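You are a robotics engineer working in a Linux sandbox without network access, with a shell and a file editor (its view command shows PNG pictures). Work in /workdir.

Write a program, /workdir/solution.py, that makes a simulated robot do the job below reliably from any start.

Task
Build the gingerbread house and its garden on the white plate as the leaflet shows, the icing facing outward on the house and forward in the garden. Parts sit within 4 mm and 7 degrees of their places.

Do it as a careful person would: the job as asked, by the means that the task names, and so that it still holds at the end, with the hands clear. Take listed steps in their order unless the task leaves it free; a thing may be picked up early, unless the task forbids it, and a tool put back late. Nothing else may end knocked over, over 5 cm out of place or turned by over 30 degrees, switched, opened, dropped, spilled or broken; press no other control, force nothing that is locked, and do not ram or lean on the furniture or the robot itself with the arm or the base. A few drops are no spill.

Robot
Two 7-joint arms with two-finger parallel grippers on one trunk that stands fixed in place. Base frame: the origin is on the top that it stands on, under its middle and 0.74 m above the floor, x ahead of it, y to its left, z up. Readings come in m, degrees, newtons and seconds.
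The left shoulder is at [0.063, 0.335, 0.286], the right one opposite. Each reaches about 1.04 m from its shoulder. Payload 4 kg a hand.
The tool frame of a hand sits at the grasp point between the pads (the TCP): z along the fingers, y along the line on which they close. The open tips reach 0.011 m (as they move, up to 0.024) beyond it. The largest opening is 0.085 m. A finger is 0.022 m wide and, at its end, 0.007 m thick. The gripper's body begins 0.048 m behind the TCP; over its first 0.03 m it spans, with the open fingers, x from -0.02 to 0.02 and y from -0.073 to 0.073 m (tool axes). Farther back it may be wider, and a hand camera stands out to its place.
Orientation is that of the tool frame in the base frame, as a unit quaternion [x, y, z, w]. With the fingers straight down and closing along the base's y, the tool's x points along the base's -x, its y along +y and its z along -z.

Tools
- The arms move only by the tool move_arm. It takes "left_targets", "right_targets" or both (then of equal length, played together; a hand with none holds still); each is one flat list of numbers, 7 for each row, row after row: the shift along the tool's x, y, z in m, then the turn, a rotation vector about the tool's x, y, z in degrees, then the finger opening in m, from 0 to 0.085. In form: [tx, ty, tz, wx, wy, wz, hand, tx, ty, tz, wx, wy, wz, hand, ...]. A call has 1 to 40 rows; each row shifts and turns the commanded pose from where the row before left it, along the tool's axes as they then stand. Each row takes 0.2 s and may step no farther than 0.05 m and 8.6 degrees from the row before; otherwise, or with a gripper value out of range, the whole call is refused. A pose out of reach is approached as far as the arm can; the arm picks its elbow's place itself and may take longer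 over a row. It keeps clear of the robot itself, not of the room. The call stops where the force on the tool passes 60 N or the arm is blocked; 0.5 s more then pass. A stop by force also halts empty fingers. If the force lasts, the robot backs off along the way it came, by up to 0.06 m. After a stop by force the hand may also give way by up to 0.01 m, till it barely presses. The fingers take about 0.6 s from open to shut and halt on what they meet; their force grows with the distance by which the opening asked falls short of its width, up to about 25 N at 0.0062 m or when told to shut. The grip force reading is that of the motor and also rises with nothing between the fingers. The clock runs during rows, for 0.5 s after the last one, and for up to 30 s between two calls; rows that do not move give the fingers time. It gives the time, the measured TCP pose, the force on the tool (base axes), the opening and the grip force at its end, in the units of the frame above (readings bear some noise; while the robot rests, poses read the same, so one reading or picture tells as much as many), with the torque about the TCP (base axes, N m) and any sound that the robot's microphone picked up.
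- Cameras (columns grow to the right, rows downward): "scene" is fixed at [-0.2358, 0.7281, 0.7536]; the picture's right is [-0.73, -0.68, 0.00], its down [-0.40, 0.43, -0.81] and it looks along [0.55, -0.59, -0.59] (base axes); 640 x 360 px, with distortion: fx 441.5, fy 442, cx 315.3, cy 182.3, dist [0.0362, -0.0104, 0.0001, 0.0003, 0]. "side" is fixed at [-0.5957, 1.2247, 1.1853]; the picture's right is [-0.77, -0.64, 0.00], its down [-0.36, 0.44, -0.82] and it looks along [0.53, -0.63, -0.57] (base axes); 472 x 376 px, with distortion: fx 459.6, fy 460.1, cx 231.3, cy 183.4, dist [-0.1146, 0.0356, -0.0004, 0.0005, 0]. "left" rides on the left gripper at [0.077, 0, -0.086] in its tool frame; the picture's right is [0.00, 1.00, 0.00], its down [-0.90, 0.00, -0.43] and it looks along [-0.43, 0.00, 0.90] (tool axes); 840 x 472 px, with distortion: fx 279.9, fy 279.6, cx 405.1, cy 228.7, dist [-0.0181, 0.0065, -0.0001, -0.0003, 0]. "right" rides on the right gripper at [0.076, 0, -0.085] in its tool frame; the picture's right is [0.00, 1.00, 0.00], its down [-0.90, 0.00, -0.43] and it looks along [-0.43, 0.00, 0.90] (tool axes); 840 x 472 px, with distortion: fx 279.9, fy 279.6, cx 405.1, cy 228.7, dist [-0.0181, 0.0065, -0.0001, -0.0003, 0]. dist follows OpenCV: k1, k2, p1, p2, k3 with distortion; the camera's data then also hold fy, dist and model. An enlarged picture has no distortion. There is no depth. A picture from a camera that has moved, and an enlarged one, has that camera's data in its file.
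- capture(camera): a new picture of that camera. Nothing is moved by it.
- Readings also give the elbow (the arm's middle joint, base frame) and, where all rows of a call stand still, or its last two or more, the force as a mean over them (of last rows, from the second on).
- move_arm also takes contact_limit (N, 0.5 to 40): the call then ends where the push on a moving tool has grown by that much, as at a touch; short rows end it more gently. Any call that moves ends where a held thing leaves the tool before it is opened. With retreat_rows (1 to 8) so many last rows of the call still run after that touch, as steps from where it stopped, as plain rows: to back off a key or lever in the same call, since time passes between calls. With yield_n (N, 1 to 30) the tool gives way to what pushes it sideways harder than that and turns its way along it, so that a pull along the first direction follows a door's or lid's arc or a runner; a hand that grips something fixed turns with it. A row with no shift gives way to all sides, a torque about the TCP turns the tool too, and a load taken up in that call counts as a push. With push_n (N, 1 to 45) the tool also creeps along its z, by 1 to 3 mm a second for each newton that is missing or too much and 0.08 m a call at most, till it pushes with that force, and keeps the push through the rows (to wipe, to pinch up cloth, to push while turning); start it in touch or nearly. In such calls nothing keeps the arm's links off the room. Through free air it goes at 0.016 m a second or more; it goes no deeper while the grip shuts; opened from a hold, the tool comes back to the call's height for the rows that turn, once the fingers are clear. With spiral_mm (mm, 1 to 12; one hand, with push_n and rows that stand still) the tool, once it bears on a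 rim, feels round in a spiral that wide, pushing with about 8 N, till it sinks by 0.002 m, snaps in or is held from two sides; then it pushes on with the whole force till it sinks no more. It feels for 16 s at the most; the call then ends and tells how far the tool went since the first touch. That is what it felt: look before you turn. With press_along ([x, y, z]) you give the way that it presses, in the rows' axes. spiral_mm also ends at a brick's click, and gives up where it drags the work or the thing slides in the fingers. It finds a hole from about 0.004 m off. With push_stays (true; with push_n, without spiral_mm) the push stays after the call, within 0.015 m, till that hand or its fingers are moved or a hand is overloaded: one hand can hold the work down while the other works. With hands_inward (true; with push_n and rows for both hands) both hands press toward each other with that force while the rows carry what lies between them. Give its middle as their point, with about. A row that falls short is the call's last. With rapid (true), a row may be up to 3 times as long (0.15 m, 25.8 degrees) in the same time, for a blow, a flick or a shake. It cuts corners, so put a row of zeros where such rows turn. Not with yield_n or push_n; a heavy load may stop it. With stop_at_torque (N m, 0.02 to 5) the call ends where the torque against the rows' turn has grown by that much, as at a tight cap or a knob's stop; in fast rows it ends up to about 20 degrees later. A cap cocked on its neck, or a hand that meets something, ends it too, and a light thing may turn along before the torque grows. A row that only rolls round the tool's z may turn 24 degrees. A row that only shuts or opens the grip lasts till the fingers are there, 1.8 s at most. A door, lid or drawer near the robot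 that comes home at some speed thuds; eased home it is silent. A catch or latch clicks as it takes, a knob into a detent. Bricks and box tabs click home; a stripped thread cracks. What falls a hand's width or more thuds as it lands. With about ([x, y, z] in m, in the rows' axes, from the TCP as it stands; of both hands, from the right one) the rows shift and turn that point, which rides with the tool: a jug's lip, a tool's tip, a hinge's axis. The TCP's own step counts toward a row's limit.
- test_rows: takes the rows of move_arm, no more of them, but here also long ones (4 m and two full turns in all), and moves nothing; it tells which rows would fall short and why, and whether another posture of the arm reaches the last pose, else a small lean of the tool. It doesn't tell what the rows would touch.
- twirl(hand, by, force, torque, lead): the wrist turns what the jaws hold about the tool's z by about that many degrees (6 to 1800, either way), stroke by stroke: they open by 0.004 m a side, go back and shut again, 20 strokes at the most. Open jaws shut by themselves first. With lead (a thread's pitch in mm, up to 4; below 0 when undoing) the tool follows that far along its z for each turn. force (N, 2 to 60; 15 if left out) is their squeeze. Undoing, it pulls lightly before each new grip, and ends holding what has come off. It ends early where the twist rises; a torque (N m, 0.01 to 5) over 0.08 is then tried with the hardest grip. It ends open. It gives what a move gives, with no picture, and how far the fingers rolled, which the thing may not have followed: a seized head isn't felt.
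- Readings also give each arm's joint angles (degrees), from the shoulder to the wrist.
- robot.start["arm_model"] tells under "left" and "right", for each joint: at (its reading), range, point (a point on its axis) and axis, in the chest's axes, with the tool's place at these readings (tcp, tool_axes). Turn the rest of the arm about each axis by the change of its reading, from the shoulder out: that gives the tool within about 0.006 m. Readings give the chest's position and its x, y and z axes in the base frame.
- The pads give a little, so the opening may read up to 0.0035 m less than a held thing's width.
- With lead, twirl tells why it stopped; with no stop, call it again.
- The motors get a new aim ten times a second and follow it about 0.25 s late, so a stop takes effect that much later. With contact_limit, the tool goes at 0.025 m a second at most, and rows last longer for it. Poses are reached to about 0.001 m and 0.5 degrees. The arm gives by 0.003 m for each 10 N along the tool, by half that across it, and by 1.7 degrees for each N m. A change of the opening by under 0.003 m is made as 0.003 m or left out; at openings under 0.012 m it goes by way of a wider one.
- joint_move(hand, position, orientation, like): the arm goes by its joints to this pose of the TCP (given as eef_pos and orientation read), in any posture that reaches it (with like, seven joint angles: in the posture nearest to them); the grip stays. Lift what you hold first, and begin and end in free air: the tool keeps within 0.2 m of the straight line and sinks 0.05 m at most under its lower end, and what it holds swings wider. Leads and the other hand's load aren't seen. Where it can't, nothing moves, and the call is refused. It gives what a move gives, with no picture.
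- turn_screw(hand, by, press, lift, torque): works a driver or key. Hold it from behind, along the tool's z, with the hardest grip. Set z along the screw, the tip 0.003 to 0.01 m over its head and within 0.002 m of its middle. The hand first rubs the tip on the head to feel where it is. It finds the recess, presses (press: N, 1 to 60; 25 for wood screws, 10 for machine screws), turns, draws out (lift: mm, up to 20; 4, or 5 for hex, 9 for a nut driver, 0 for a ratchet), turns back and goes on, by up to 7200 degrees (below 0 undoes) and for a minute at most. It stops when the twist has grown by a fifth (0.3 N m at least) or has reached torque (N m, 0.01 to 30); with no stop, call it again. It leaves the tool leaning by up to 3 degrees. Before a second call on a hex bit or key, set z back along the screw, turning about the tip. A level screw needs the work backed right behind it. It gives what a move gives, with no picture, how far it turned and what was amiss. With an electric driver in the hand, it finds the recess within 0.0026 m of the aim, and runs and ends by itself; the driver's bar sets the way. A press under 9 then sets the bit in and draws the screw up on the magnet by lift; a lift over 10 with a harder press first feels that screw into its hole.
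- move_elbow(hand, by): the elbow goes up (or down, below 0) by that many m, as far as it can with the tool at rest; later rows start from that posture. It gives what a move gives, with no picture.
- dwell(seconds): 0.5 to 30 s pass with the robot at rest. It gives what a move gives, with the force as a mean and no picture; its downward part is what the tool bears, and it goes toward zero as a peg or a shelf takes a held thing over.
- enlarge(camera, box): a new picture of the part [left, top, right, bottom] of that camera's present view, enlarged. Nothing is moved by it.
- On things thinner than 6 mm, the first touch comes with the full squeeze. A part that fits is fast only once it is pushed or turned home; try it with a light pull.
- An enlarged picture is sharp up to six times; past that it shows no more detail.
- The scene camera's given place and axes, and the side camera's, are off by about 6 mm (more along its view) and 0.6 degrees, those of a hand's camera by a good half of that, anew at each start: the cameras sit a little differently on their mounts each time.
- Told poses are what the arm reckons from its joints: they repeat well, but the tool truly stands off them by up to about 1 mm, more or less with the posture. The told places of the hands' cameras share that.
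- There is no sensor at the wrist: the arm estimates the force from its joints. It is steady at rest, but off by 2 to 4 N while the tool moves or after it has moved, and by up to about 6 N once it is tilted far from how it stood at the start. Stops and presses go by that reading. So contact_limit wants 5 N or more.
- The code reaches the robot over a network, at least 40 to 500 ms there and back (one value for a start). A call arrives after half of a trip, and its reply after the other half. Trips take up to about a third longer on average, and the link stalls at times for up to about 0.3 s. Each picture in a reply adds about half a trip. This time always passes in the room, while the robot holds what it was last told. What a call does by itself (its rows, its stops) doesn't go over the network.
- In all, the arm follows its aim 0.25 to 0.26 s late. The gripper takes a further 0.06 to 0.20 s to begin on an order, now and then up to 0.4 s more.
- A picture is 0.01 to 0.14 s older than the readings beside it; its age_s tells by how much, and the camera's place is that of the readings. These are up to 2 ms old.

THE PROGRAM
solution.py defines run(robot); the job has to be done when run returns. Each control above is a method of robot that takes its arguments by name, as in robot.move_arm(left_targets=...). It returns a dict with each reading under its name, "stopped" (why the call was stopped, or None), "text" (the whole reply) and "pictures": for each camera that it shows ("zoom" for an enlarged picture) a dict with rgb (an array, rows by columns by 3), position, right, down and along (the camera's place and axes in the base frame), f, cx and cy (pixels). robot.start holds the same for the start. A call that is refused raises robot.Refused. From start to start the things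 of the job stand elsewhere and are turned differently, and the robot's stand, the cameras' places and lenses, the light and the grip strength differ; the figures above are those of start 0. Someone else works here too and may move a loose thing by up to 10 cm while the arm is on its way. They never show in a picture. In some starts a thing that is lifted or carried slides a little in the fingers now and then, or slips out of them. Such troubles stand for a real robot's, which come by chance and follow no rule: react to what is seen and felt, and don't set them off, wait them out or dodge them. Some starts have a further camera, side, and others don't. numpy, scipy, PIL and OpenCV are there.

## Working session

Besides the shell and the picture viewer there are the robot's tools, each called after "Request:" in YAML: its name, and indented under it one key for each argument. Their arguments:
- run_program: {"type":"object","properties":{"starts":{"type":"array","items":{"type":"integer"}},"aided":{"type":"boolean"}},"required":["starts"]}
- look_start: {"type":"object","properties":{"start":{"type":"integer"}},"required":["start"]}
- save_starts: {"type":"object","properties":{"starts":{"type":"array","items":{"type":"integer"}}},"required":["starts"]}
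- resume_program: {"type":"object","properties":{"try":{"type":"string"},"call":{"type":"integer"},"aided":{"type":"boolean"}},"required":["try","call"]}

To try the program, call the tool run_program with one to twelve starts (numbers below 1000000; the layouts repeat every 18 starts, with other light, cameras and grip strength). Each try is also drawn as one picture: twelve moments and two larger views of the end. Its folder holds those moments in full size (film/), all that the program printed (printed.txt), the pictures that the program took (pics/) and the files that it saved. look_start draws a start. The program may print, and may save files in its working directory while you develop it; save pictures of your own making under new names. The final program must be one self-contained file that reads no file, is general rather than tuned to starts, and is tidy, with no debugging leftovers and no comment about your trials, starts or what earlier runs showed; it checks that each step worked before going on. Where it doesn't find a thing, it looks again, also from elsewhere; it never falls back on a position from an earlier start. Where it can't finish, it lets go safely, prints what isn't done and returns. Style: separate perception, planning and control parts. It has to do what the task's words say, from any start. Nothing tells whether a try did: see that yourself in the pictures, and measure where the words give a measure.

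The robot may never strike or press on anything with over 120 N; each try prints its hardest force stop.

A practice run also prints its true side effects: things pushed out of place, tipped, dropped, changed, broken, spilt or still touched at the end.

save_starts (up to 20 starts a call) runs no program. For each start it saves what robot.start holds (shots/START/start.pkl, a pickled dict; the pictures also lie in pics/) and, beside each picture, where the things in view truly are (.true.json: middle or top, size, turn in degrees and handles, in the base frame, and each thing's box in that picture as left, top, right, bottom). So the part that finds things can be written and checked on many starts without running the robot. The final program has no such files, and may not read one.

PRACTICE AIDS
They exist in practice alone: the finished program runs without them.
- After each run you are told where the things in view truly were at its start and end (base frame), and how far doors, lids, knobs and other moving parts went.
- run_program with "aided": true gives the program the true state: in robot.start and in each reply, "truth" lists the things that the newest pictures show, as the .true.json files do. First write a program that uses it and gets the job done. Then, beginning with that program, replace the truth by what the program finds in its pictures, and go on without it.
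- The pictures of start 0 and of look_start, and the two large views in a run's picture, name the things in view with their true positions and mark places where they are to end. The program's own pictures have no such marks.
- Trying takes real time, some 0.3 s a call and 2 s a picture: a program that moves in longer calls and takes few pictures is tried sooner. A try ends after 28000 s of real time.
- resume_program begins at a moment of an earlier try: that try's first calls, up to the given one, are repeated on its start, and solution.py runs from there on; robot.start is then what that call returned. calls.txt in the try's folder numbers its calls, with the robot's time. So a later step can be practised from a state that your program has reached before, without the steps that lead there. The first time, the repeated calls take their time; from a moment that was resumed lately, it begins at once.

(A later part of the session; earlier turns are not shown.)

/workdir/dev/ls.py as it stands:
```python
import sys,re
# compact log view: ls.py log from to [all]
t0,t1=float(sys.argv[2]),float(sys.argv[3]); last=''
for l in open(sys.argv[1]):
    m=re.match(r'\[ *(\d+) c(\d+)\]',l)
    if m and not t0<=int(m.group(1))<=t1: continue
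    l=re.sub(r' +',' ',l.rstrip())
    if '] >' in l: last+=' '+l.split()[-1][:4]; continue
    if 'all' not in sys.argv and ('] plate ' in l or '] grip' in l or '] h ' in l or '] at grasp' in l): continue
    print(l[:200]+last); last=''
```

```bash
cd /workdir; wc -l src/*; python3 dev/ls.py runs/018_start49/log.txt 815 860 all
```

```text
  124 src/s1_geometry.py
  270 src/s2_kit.py
  429 src/s3_perception.py
  461 src/s4_planning.py
  176 src/s5_control.py
  539 src/s6_job.py
 1999 total
[ 815 c421] grip 6.7 -> 7.2 0.0 N
[ 817 c422] grip 6.3 -> 7.2 2.2 N
[ 820 c423] grip 6.3 -> 6.8 4.6 N
[ 824 c425] lifted gap 7.2 force 4.1
[ 835 c430] watcher True [0.08 0.28 0.16]
[ 835 c431] plate q 1.00 n 145 [0.2 0.25 0.02 0. 0.01 0.03]
[ 835 c432] plate q 0.00 n 0 [-0. -0. 0. -0. 0. -0.]
[ 835 c432] part q 0.84 [(68, 96), (96, 100)] [ 1.01 -1.2 -0.93 -0.96 -0.2 0.9 ] from seat [ -3.85 -2.01 152.02 -1.12 -0.49 1.13] k118 k119
[ 842 c435] plate q 1.00 n 89 [-0.19 0.2 0.09 0.03 0.02 0.04]
[ 842 c436] plate q 1.00 n 63 [ 0.82 0.37 -0.67 0.12 0.02 0.07]
[ 842 c436] part q 0.92 [(79, 87), (104, 112)] [-0.82 -0.52 0.77 -0.56 -0.66 0.59] from seat [-6.05 -1.13 28.05 -0.84 -0.6 0.6 ] k120 k121
[ 846 c439] plate q 0.96 n 69 [-0.2 0.22 0.22 0.02 -0. 0.03]
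[ 846 c440] plate q 0.97 n 64 [ 0.81 0.5 -0.65 0.1 0.02 0.05]
[ 846 c440] part q 0.91 [(69, 80), (98, 104)] [-0.17 0.25 0.19 0.27 0.1 -0.42] from seat [-0.11 1.01 14.35 0.74 -0.06 -0.33] k122 k123
[ 849 c441] h 12.5 lag -0.4 push 0.3 [ 0.06 -0.46 -0.36 0.06 0.31 -0.24] F [-0.8 -0.2 -0.4] g 6.8/3.9
[ 850 c442] h 9.9 lag 0.8 push 2.2 [ 0.16 -0.52 0.84 -0.06 0.31 -0.24] F [-1. 0.4 1.5] g 7.2/4.3
[ 852 c443] h 7.9 lag -0.2 push 0.5 [-0.15 0.04 -0.16 0.04 -0.04 -0.01] F [-0.7 -0.9 -0.2] g 12.4/22.8
[ 852 c444] plate q 0.94 n 54 [-0.24 0.09 0.36 -0. -0. 0.04]
[ 852 c445] plate q 0.87 n 47 [ 0.84 0.9 -0.61 0.04 0.01 0.12]
[ 852 c445] part q 0.24 [(20, 78), (20, 91)] [-0.92 1.31 -2.44 -0.51 -0.29 2.1 ] from seat [-1.01 1.5 5.17 -0.45 -0.34 2.07] k124 k125
[ 852 c445] enter rise -2.6 far 3.7
[ 854 c447] plate q 0.97 n 59 [-0.26 0.14 0.16 0. 0. 0.04]
[ 854 c448] plate q 0.82 n 65 [ 0.78 0.45 -0.66 0.08 0.01 0.09]
[ 854 c448] part q 0.17 [(25, 84), (9, 117)] [ 3.07 0.96 -0.58 -0.27 3.54 1.32] from seat [ 3.01 1.5 14.43 -0.21 3.49 1.3 ] k126 k127
[ 854 c448] TROUBLE the tree is not seen in the fingers
```

```bash
cd /workdir; cat src/s6_job.py
```

```text
# ==================================================================================================
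# The job
# ==================================================================================================

PLATE_SPOTS = np.array([(0.28, -0.02, 0.0), (0.3, 0.2, 0.0), (0.3, -0.25, 0.0), (0.45, 0.0, 0.0)])
TRAY_SPOTS = np.array([(0.3, -0.34, 0.03), (0.3, 0.31, 0.03)])
SEARCH_SPOTS = np.vstack([PLATE_SPOTS, [(0.3, -0.52, 0.0), (0.3, 0.52, 0.0)], TRAY_SPOTS])
ANY_ROLL = (0, 90, 180, 270)


class Crew:
    """The two arms and what they know: moves them about without collisions, and looks for things."""

    def __init__(self, robot):
        self.arms = [Arm(robot, side) for side in ("right", "left")]
        self.world = World(self.arms)

    def nearest_arm(self, point):
        return min(self.arms, key=lambda arm: (bool(arm.held), length(arm.kinematics.shoulder - point)))

    # ---- Getting about ----

    def try_to_go(self, arm, posture):
        if np.degrees(np.abs(posture - arm.joints).max()) < 1.5:
            return True
        for refused in range(4):
            routes = plan_routes(arm.kinematics, arm.joints, posture, arm.in_tool(), self.world.obstacles(arm))
            route = next(itertools.islice(routes, refused, None), None)
            if route is None or arm.follow(route):
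                return route is not None
        return False

    def go_above(self, arm, tool):
        """Brings a hand to free air above a pose, with the other arm out of the way."""
        self.park(self.world.other(arm))
        postures, margins = arm.kinematics.solve(aloft(tool, arm.in_tool())[None])
        if margins[0] < 0 or not self.try_to_go(arm, postures[0]):
            raise Trouble(f"the {arm.side} arm has no free way")

    def try_to_park(self, arm):
        return self.try_to_go(arm, np.r_[REST[:6], arm.joints[6]])

    def park(self, arm):
        if not self.try_to_park(arm):
            raise Trouble(f"the {arm.side} arm has no free way to its rest")

    def retreat(self):
        """Brings both arms from wherever they are to their rests."""
        for arm in self.arms:
            arm.withdraw()
        for arm in [arm for arm in self.arms if not self.try_to_park(arm)]:
            self.park(arm)

    def take_stand(self, arm, target, eyes, rolls, squints=(0,), other_postures=None):
        """Brings an arm's camera to the best of the eyes that it can reach."""
        if arm.opening < WIDE_OPEN and not arm.held:
            arm.set_opening(WIDE_OPEN)
        obstacles = self.world.obstacles(arm, other_postures=other_postures)
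        postures = itertools.islice(plan_views(arm, target, eyes, rolls, squints, obstacles), 12)
        return any(self.try_to_go(arm, posture) for posture in postures)

    def views_of(self, arm, target, stands, distance, radius):
        """Views of a target from about each stand: an azimuth, an elevation and the camera's possible rolls."""
        other, views = self.world.other(arm), []
        self.park(other)
        for azimuth, elevation, rolls in stands:
            if self.take_stand(arm, target, eyes_near(target, azimuth, elevation, distance), rolls):
                views.append(arm.look(target, radius, join_balls([other.balls(), MAST])))
                keep('view', views[-1])  #DBG
        return views

    def views_around(self, arm, target, distance, radius, elevation=58, azimuths=(140, 90, 0)):
        side = np.sign(arm.kinematics.shoulder[1])
        stands = [(-azimuth * side, elevation, ANY_ROLL) for azimuth in azimuths]
        return self.views_of(arm, target, stands, distance, radius)

    # ---- The plate ----

    def search_plate(self):
        """The plate's pose and the arm that has seen it."""
        known = [plate[:3, 3] for plate in self.world.plates.values()][:1]
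        for spot, arm in itertools.product([*known, *PLATE_SPOTS], self.arms[::-1]):
            for view in self.views_of(arm, spot, [(180, 80, ANY_ROLL)], 0.45, 0.24) if not arm.held else []:
                found = find_plate(view, spot, self.world.built)
                log('plate', found.pose[:3, 3] / MM, yaw_of(found.pose), found.quality)  #DBG
                if found.quality > 0.6:
                    return found.pose, arm
        raise Trouble("the plate was not found")

    def locate_plate(self):
        """Finds the plate and, the first time, how each hand's camera really sits."""
        plate, arm = self.search_plate()
        plates = self.world.plates
        if plates:
            moved = plate @ inverse(plates[arm])
            plates.update({arm: moved @ plates[arm] for arm in self.arms})
        else:
            plates.update({arm: self.calibrate_on(plate, arm) for arm in self.arms[::-1]})

    def calibrate_on(self, plate, arm):
        side = np.sign(arm.kinematics.shoulder[1])
        stands = [(azimuth * side, 62, [roll * side]) for azimuth, roll in ((130, 0), (90, 90), (20, 180), (60, 270))]
        views = self.views_of(arm, plate[:3, 3], stands, 0.33, 0.14)
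        if len(views) > 2:
            correction, found = calibrate(views, plate)
            log('cal', arm.side, len(views), found.pose[:3, 3] / MM, yaw_of(found.pose), found.quality, step6(correction))  #DBG
            if found.quality > 0.8:
                arm.correction = correction
                return found.pose
        raise Trouble("the plate could not be measured")

    # ---- The parts ----

    def survey(self, spot, distance=0.42, radius=0.21):
        """Looks at a spot from three sides: forgets the loose parts that are gone and finds those that lack."""
        world, arm = self.world, self.nearest_arm(spot)
        views = self.views_around(arm, spot, distance, radius)
        if len(views) < 2:
            return views
        for part in list(world.loose):
            found = refit(part, views, world.parts(arm, part), 2 * MM)
            if sum(edges.expected > 20 for edges in found.traces) > 1:
                log('   again', part.shape.name, 'q %.2f' % found.quality, step6(inverse(part.pose) @ found.pose))  #DBG
                part.pose = found.pose
                if found.quality < GOOD_FIT or not part.sure:
                    world.loose.remove(part)
        found = find_parts(views, spot, world.lacking(), world.parts(arm))
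        world.loose += found
        for part in found:
            self.make_out(part, views)
            world.loose.remove(part)
            world.adopt(arm, part)
            if part.centre[0] < 0.5:
                world.far_edge = max(world.far_edge, part.balls[:, 0].max())
        report_parts(found)  #DBG
        return views

    def make_out(self, part, views):
        """Finds out which way a biscuit faces, looking at both its faces if the views don't tell."""
        arm = self.nearest_arm(part.centre)
        others = self.world.parts(arm, part)
        known = identify(part, views, others)
        if known is None:
            facing = np.degrees(np.arctan2(part.pose[1, 1], part.pose[0, 1]))
            stands = [(facing + about, 48, ANY_ROLL) for about in (0, 180)]
            log('closer look at', part.shape.name)  #DBG
            known = identify(part, self.views_of(arm, part.centre, stands, 0.33, 0.08), others)
        part.sure = known is not None
        if known:
            part.shape, part.pose = known.shape, known.pose

    def take_stock(self):
        """Surveys both trays, and then the rest of the table for as long as a part is lacking."""
        for spot in TRAY_SPOTS:
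            self.survey(spot)
        for spot in SEARCH_SPOTS:
            if self.world.lacking():
                self.survey(spot)

    def parts_for(self, place):
        parts = [part for part in self.world.loose if part.shape is place.shape and part.sure]
        if not parts:
            raise Trouble(f"no {place.shape.name} was found")
        return parts

    def inspect(self, places):
        """Looks at built parts from several sides; gives what is seen of those that are not in their places."""
        world = self.world
        arm = self.nearest_arm(world.plates[self.arms[0]][:3, 3])
        plate, amiss = world.plates[arm], {}
        views = self.views_around(arm, plate[:3, 3] + 40 * MM * UP, 0.36, 0.17, 52, (180, 100, 0, -80))
        for view in views:
            seen = register(view.among(world.parts(arm)), plate, plate[:3, 3])
            if seen is None:
                raise Trouble("the plate is not where it was")
            view.pose = plate @ inverse(seen) @ view.pose
        for place in places:
            others = parts_on(plate, {other: pose for other, pose in world.built.items() if other is not place})
            found = refit_built(place, world.built[place], plate, views, others)
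            log('   inspect', place.shape.name, 'q %.2f n %d' % (found.quality, found.in_sight), step6(inverse(plate @ place.pose) @ found.pose))  #DBG
            if found.quality > 0.4 and place.holds(inverse(plate) @ found.pose):
                world.built[place] = inverse(plate) @ found.pose
            elif found.in_sight > 40:
                amiss[place] = Part(place.shape, found.pose, found.quality > GOOD_FIT, plate[:3, :3] @ place.way_out)
        for view in views: keep('inspect', view, [(p.shape, p.pose) for p in world.parts(arm)])  #DBG
        return amiss


class Pick:
    """Takes a part from where it stands."""

    def __init__(self, crew, transfer):
        self.crew, self.world = crew, crew.world
        self.arm, self.part, self.grasp = transfer.arm, transfer.part, transfer.grasp
        self.views = []

    def tool(self, back=0.0):
        return self.part.pose @ self.grasp.tool @ shift(z=-back)

    def look(self, reach):
        arm, part = self.arm, self.part
        self.views.append(arm.look(part.centre, 0.08))
        found = refit(part, self.views, self.world.parts(arm, part), reach)
        latest = Fit(found.pose, found.traces[-1:])
        keep('pick', self.views[-1], [(part.shape, found.pose)], found.traces[-1])  #DBG
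        log('  pick look q %.2f n %d' % (latest.quality, latest.in_sight), step6(inverse(part.pose) @ found.pose))  #DBG
        if latest.in_sight > 15 and latest.quality < 0.45:
            raise Trouble(f"the {part.shape.name} is not where it was")
        part.pose = found.pose

    def approach(self):
        arm = self.arm
        arm.set_opening(self.grasp.grip.width + OPEN_BY)
        self.crew.go_above(arm, self.tool(BACK_OFF))
        self.look(6 * MM)
        if not arm.advance(self.tool(BACK_OFF), 15 * MM):
            raise Trouble("the hand met something on its way down")
        self.look(3 * MM)
        if not (arm.advance(self.tool(BACK_OFF - 12 * MM)) and arm.move(self.tool(), contact_limit=TOUCH)):
            if self.part.lies:
                self.world.clutter = join_balls([self.world.clutter, arm.hand(-15 * MM)])
            raise Trouble(f"the fingers met something beside the {self.part.shape.name}")
        log('  at grasp', step6(inverse(self.tool()) @ arm.pose))  #DBG

    def lift(self):
        arm, part, grasp = self.arm, self.part, self.grasp
        if not arm.grip(grasp.grip):
            raise Trouble(f"the fingers did not get hold of the {part.shape.name}")
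        held = inverse(arm.pose) @ part.pose
        off_middle = transform(held @ grasp.tool, grasp.spot)[1]
        arm.held, arm.way_back = Part(part.shape, shifted(held, [0, -off_middle, 0])), []
        self.world.loose.remove(part)
        self.world.clutter = NO_BALLS
        if part.shape is ROOF and part.pose[2, 1] < -0.95:
            self.world.vacant.append(part.centre)
        arm.move(shifted(arm.aim, 16 * MM * part.way_out), 4 * MM)
        arm.withdraw()
        log('  lifted gap %.1f force %.1f' % (arm.gap / MM, arm.squeeze))  #DBG

    def perform(self):
        self.approach()
        self.lift()


class Placing:
    """Brings a held part into its place on the plate, watched from the side by the other arm."""
    HIGH, LOW, ENTERED = 16 * MM, 3 * MM, 3.6 * MM
    OFFSETS = np.array([(0, 0), (0, 0), (0, 0), (0, 0.4), (0, -0.4), (0.5, 0), (-0.5, 0), (0, 0.8), (0, -0.8)]) * MM

    def __init__(self, crew, transfer):
        self.crew, self.world, self.transfer = crew, crew.world, transfer
        self.arm, self.watcher = transfer.arm, crew.world.other(transfer.arm)
        self.place, self.name = transfer.place, transfer.place.shape.name
        self.plate, self.watched = self.world.plates[self.arm], False
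        self.offset, self.drift = np.zeros(3), 0.0

    # ---- Poses, by their height over the part's seat ----

    @property
    def way_out(self):
        return self.plate[:3, :3] @ self.place.way_out

    def part_at(self, height, aside=False):
        away = height * self.place.way_out + aside * np.array(self.place.aside) + self.offset
        return self.plate @ shifted(self.transfer.goal, away)

    def tool_at(self, height, aside=False):
        return self.part_at(height, aside) @ inverse(self.arm.held.pose)

    def waiting_tool(self):
        return self.tool_at(self.place.depth + self.HIGH, aside=True)

    # ---- Measuring ----

    def post_watcher(self, other_eye=None):
        """Brings the watcher to where it sees the part across the holding hand's line of sight, or another."""
        arm, high = self.arm, self.waiting_tool()
        low, seated = self.tool_at(self.place.depth + self.LOW), self.tool_at(0)
        sweep = [arm.pose, shifted(high, (arm.pose - high)[:3, 3] / 2), high, seated, seated @ shift(z=-BACK_OFF)]
        standing = join_balls([part.balls[::3] for part in parts_on(self.plate, self.world.built)])
        blockers = join_balls([standing, MAST, move_balls(low, hand_balls(arm.opening))])
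        part = Part(self.place.shape, low @ arm.held.pose)
        backdrop = standing if part.shape in (ROOF, *UPRIGHT_BISCUITS) else NO_BALLS
        other_eye = transform(low, arm.camera[:3, 3]) if other_eye is None else other_eye
        foot, eyes = eyes_beside(part, other_eye, blockers, backdrop)
        eyes = [(eye, cost + 2 * sum(angle_between(eye - foot, old - foot) < 20 for old in self.transfer.eyes_tried))
                for eye, cost in eyes]
        postures = arm.kinematics.solve(np.array(sweep))[0]
        posted = self.crew.take_stand(self.watcher, foot + 50 * MM * UP, eyes, ANY_ROLL, (-25, 0, 25), postures)
        self.transfer.eyes_tried.append(self.watcher.eye)
        log('  watcher', posted, self.transfer.eyes_tried[-1] - foot)  #DBG
        return posted

    def views(self, part, two_stands):
        """Both cameras' views of a part, each set right by where it shows the plate."""
        target, views = part.centre, []
        radius = max(np.ptp(part.balls[:, :3], axis=0).max() / 2 + 12 * MM, 55 * MM)
        for arm in [self.arm] + [self.watcher] * self.watched * (1 + two_stands):
            if len(views) == 2:
                self.post_watcher(self.watcher.eye)
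            view = arm.look(target, radius, self.world.other(arm).hand())
            plate = register(view.among(self.world.parts(arm) + [part]), self.world.plates[arm], target)
            view.plate_trace = _D['plate_trace']  #DBG
            if plate is None:
                keep('lost', view)  #DBG
                raise Trouble("the plate is not where it was")
            if arm is self.arm:
                self.plate = plate
            view.pose = self.plate @ inverse(plate) @ view.pose
            views.append(view)
        return views

    def find(self, part, reach, blockers=NO_BALLS, search=False, two_stands=False):
        """Fits the part that is, or has just been, between the fingers; a search allows for a slide."""
        views = self.views(part, two_stands)
        views = [view.among(parts_on(self.plate, self.world.built), blockers) for view in views]
        frame = self.arm.pose @ shift(*self.transfer.grasp.spot)

        def fit_from(slide):
            guess = frame @ slide @ inverse(frame) @ part.pose
            return fit(part.shape, guess, views, leeway(4, 2, 4, 2, 5, 2), reach, frame)

        found = fit_from(np.eye(4))
        if search and found.quality < 0.65:
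            slides = [shift(z=z * MM) @ turn("y", angle) for z in (0, 8) for angle in (-30, -15, 0, 15, 30)]
            found = best_of([found, *map(fit_from, slides[:2] + slides[3:])])
        for view, edges in zip(views, found.traces):  #DBG
            keep('put', view, [(part.shape, found.pose)], edges)  #DBG
        log('   part q %.2f' % found.quality, [(e.matches(), e.expected) for e in found.traces], step6(inverse(part.pose) @ found.pose), 'from seat', step6(inverse(self.part_at(0)) @ found.pose))  #DBG
        return found

    def measure(self, reach, **options):
        """Finds anew how the part sits in the fingers; gives by how much that has changed."""
        part = self.arm.carried
        found = self.find(part, reach, **options)
        if found.quality < 0.35:
            raise Trouble(f"the {self.name} is not seen in the fingers")
        self.arm.held.pose = inverse(self.arm.pose) @ found.pose
        return length((Part(part.shape, found.pose).balls - part.balls)[:, :3]).max()

    # ---- Moving ----

    def hover(self):
        for _ in range(3):
            self.crew.go_above(self.arm, self.waiting_tool())
            self.watched = self.post_watcher()
            if self.measure(8 * MM, search=True) < 12 * MM:
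                return
        raise Trouble(f"the {self.name} does not keep still in the fingers")

    def lower(self):
        arm = self.arm
        if not (arm.advance(shifted(self.waiting_tool(), 70 * MM * UP), 15 * MM)
                and arm.advance(self.waiting_tool(), contact_limit=TOUCH)):
            raise Trouble(f"the {self.name} met something on its way down")
        if self.measure(4 * MM, search=True) > 3 * MM:
            arm.move(self.waiting_tool(), 5 * MM)
        arm.advance(self.tool_at(self.place.depth + self.LOW + 2 * MM, aside=True), 5 * MM)

    def descend(self, heights, give):
        """Lowers the part by steps, until the arm gives by so much against a push."""
        arm, force = self.arm, self.arm.force
        for height in dict.fromkeys(np.maximum(heights, self.place.drop)):
            tool = self.tool_at(height)
            arm.move(tool, 2 * MM)
            lag, push = dot((arm.pose - tool)[:3, 3], self.way_out), dot(arm.force - force, self.way_out)
            log('    h %.1f lag %.1f push %.1f' % (height / MM, lag / MM, push), step6(inverse(self.part_at(height)) @ arm.carried.pose), 'F', arm.force, 'g %.1f/%.1f' % (arm.gap / MM, arm.squeeze))  #DBG
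            if arm.stopped or lag > 1.4 * give or lag > give and push > 1.8:
                return

    def enter(self, offset, two_stands):
        """Tries to bring the part past the rim of its place; true if it is seen to be in."""
        arm, depth, along = self.arm, self.place.depth, self.transfer.goal[:3, 0]
        arm.move(self.tool_at(depth + self.LOW), 4 * MM)
        self.measure(3 * MM, two_stands=two_stands or sight_share(arm.carried, arm.eye) < 0.35)
        self.offset = (offset[0] + self.drift) * along + offset[1] * np.cross(self.place.way_out, along)
        self.descend(depth + np.array([MM, -1.6 * MM, -self.ENTERED]), 1.1 * MM)
        wanted = Part(self.place.shape, self.part_at(depth - self.ENTERED))
        found = self.find(arm.carried, 4 * MM, holder_balls(Part(wanted.shape, self.part_at(0))))
        off = (Part(wanted.shape, found.pose).balls - wanted.balls)[:, :3]
        log('  enter rise %.1f far %.1f' % (dot(off.mean(0), self.way_out) / MM, length(off).max() / MM))  #DBG
        if found.quality > 0.35 and dot(off.mean(0), self.way_out) < 1.9 * MM and length(off).max() < 3.6 * MM:
            return True
        if found.quality > 0.7 and wanted.shape in UPRIGHT_BISCUITS:
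            self.allow_for_catch(found.pose)
        return False

    def allow_for_catch(self, pose):
        """A biscuit that has swung in the fingers is caught at the end of its slot where it is higher."""
        self.arm.held.pose = inverse(self.arm.pose) @ pose
        slope = dot(pose[:3, 0], self.way_out)
        if abs(slope) > np.radians(1.8):
            self.drift -= 0.35 * MM * np.sign(slope)

    def insert(self):
        depth = self.place.depth
        self.arm.way_back.append(self.tool_at(depth + self.LOW + 2 * MM))
        if not any(self.enter(offset, tries in (2, 5)) for tries, offset in enumerate(self.OFFSETS)):
            raise Trouble(f"the {self.name} does not go into its place")
        self.descend([depth - 7 * MM, 0.0], 1.5 * MM)

    def let_go(self):
        """Releases the part and backs off; true if the part is then seen in its place."""
        arm, part = self.arm, self.arm.carried
        self.offset = np.zeros(3)
        self.world.built[self.place] = inverse(self.plate) @ part.pose
        arm.way_back = [arm.aim @ shift(z=-BACK_OFF)]
        arm.release()
        arm.move(arm.way_back.pop(), 6 * MM)
        seated = self.world.built.pop(self.place)
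        try:
            found = self.find(Part(part.shape, self.part_at(0)), 4 * MM, holder_balls(part))
            seated = inverse(self.plate) @ found.pose
        finally:
            self.world.built[self.place] = seated
        self.crew.try_to_park(self.watcher)
        arm.withdraw()
        return found.quality > 0.45 and self.place.holds(seated)

    def perform(self):
        self.hover()
        self.lower()
        self.insert()
        return self.let_go()


class Job:
    """Works through the leaflet. After a setback it backs off, looks at everything anew and carries on."""

    def __init__(self, robot):
        self.crew = Crew(robot)
        self.world, self.transfer = self.crew.world, None
        self.amiss = []

    def carry_on(self):
        self.crew.retreat()
        self.crew.locate_plate()
        if self.transfer and self.transfer.arm.held:
            self.deliver()
        self.transfer = None
        self.crew.take_stock()
        for _ in range(2 * len(ALL_PLACES)):
            if self.world.open_places():
                self.transfer = self.plan(self.world.open_places())
                log('== %s by %s cost %.1f' % (self.transfer.part.shape.name, self.transfer.arm.side, self.transfer.cost))  #DBG
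                Pick(self.crew, self.transfer).perform()
                self.deliver()
                save_state(self)  #DBG
            elif self.review(ALL_PLACES, fixed=BEARING_PLACES):
                return

    def plan(self, places):
        """The next transfer. A lying lollipop may have rolled, and may have to be laid elsewhere first."""
        crew, world, place = self.crew, self.world, places[0]
        if place.shape not in LOLLIPOPS or not crew.parts_for(place)[0].lies:
            alike = [other for other in places if other.shape is place.shape]
            transfer = plan_next(world, crew.parts_for(place), alike)
        else:
            views = crew.survey(crew.parts_for(place)[0].centre, 0.3, 0.11)
            part = crew.parts_for(place)[0]
            felt = world.clutter
            world.clutter = join_balls([felt, find_clutter(views, part, world.parts(crew.arms[0], part))])
            keep('clutter', views[-1], [(part.shape, part.pose)], dots=world.clutter[:, :3])  #DBG
            transfer = plan_from_lying(world, part, place)
            if transfer is None:
                world.clutter = NO_BALLS
                transfer = plan_from_lying(world, part, place)
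        if transfer is None:
            raise Trouble(f"no way was found to bring the {place.shape.name} to its place")
        return transfer

    def deliver(self):
        transfer = self.transfer
        if transfer.place not in ALL_PLACES:
            self.lay_down(transfer.goal)
        elif not Placing(self.crew, transfer).perform():
            self.review([transfer.place])
        self.transfer = None

    def lay_down(self, pose):
        arm = self.transfer.arm
        tool = pose @ inverse(arm.held.pose)
        self.crew.go_above(arm, tool)
        arm.advance(shifted(tool, 30 * MM * UP), 15 * MM)
        arm.move(tool, contact_limit=TOUCH)
        self.world.loose.append(arm.carried)
        arm.way_back = [arm.aim @ shift(z=-BACK_OFF)]
        arm.release()
        arm.withdraw()

    def review(self, places, fixed=()):
        """Inspects places and reopens those that are amiss, unless they are fixed; true if none is reopened."""
        amiss = self.crew.inspect(places)
        self.amiss = [place for place in amiss if place in fixed]
        reopened = [place for place in amiss if place not in fixed]
        for place in reopened:
            log('REOPEN', place.shape.name)  #DBG
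            del self.world.built[place]
            self.world.loose += [amiss[place]] * amiss[place].sure
        return not reopened

    def note_setback(self):
        if self.transfer:
            self.world.failed.append(self.transfer)

    def wind_up(self):
        """Puts back what is still held and takes the hands away."""
        self.crew.retreat()
        if self.transfer and self.transfer.arm.held:
            self.lay_down(self.transfer.part.pose)
            self.crew.retreat()

    def undone(self):
        return [place.shape.name for place in ALL_PLACES if place not in self.world.built or place in self.amiss]


def run(robot):
    begin(robot)  #DBG
    job = Job(robot)
    restore(job)  #DBG
    setbacks = Counter()
    while max(setbacks.values(), default=0) < 7 and setbacks.total() < 25:
        try:
            job.carry_on()
            break
        except (Trouble, robot.Refused) as trouble:
            print("Setback:", trouble)
            log('TROUBLE', trouble)  #DBG
            setbacks[len(job.world.built)] += 1
            job.note_setback()
            if give_up(setbacks): break  #DBG
    for _ in range(3):
        try:
            job.wind_up()
            break
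        except (Trouble, robot.Refused) as trouble:
            print("Setback while winding up:", trouble)
    print("Not done: " + ", ".join(job.undone()) if job.undone() else "The house and its garden are built.")
    log('END', job.undone())  #DBG
```

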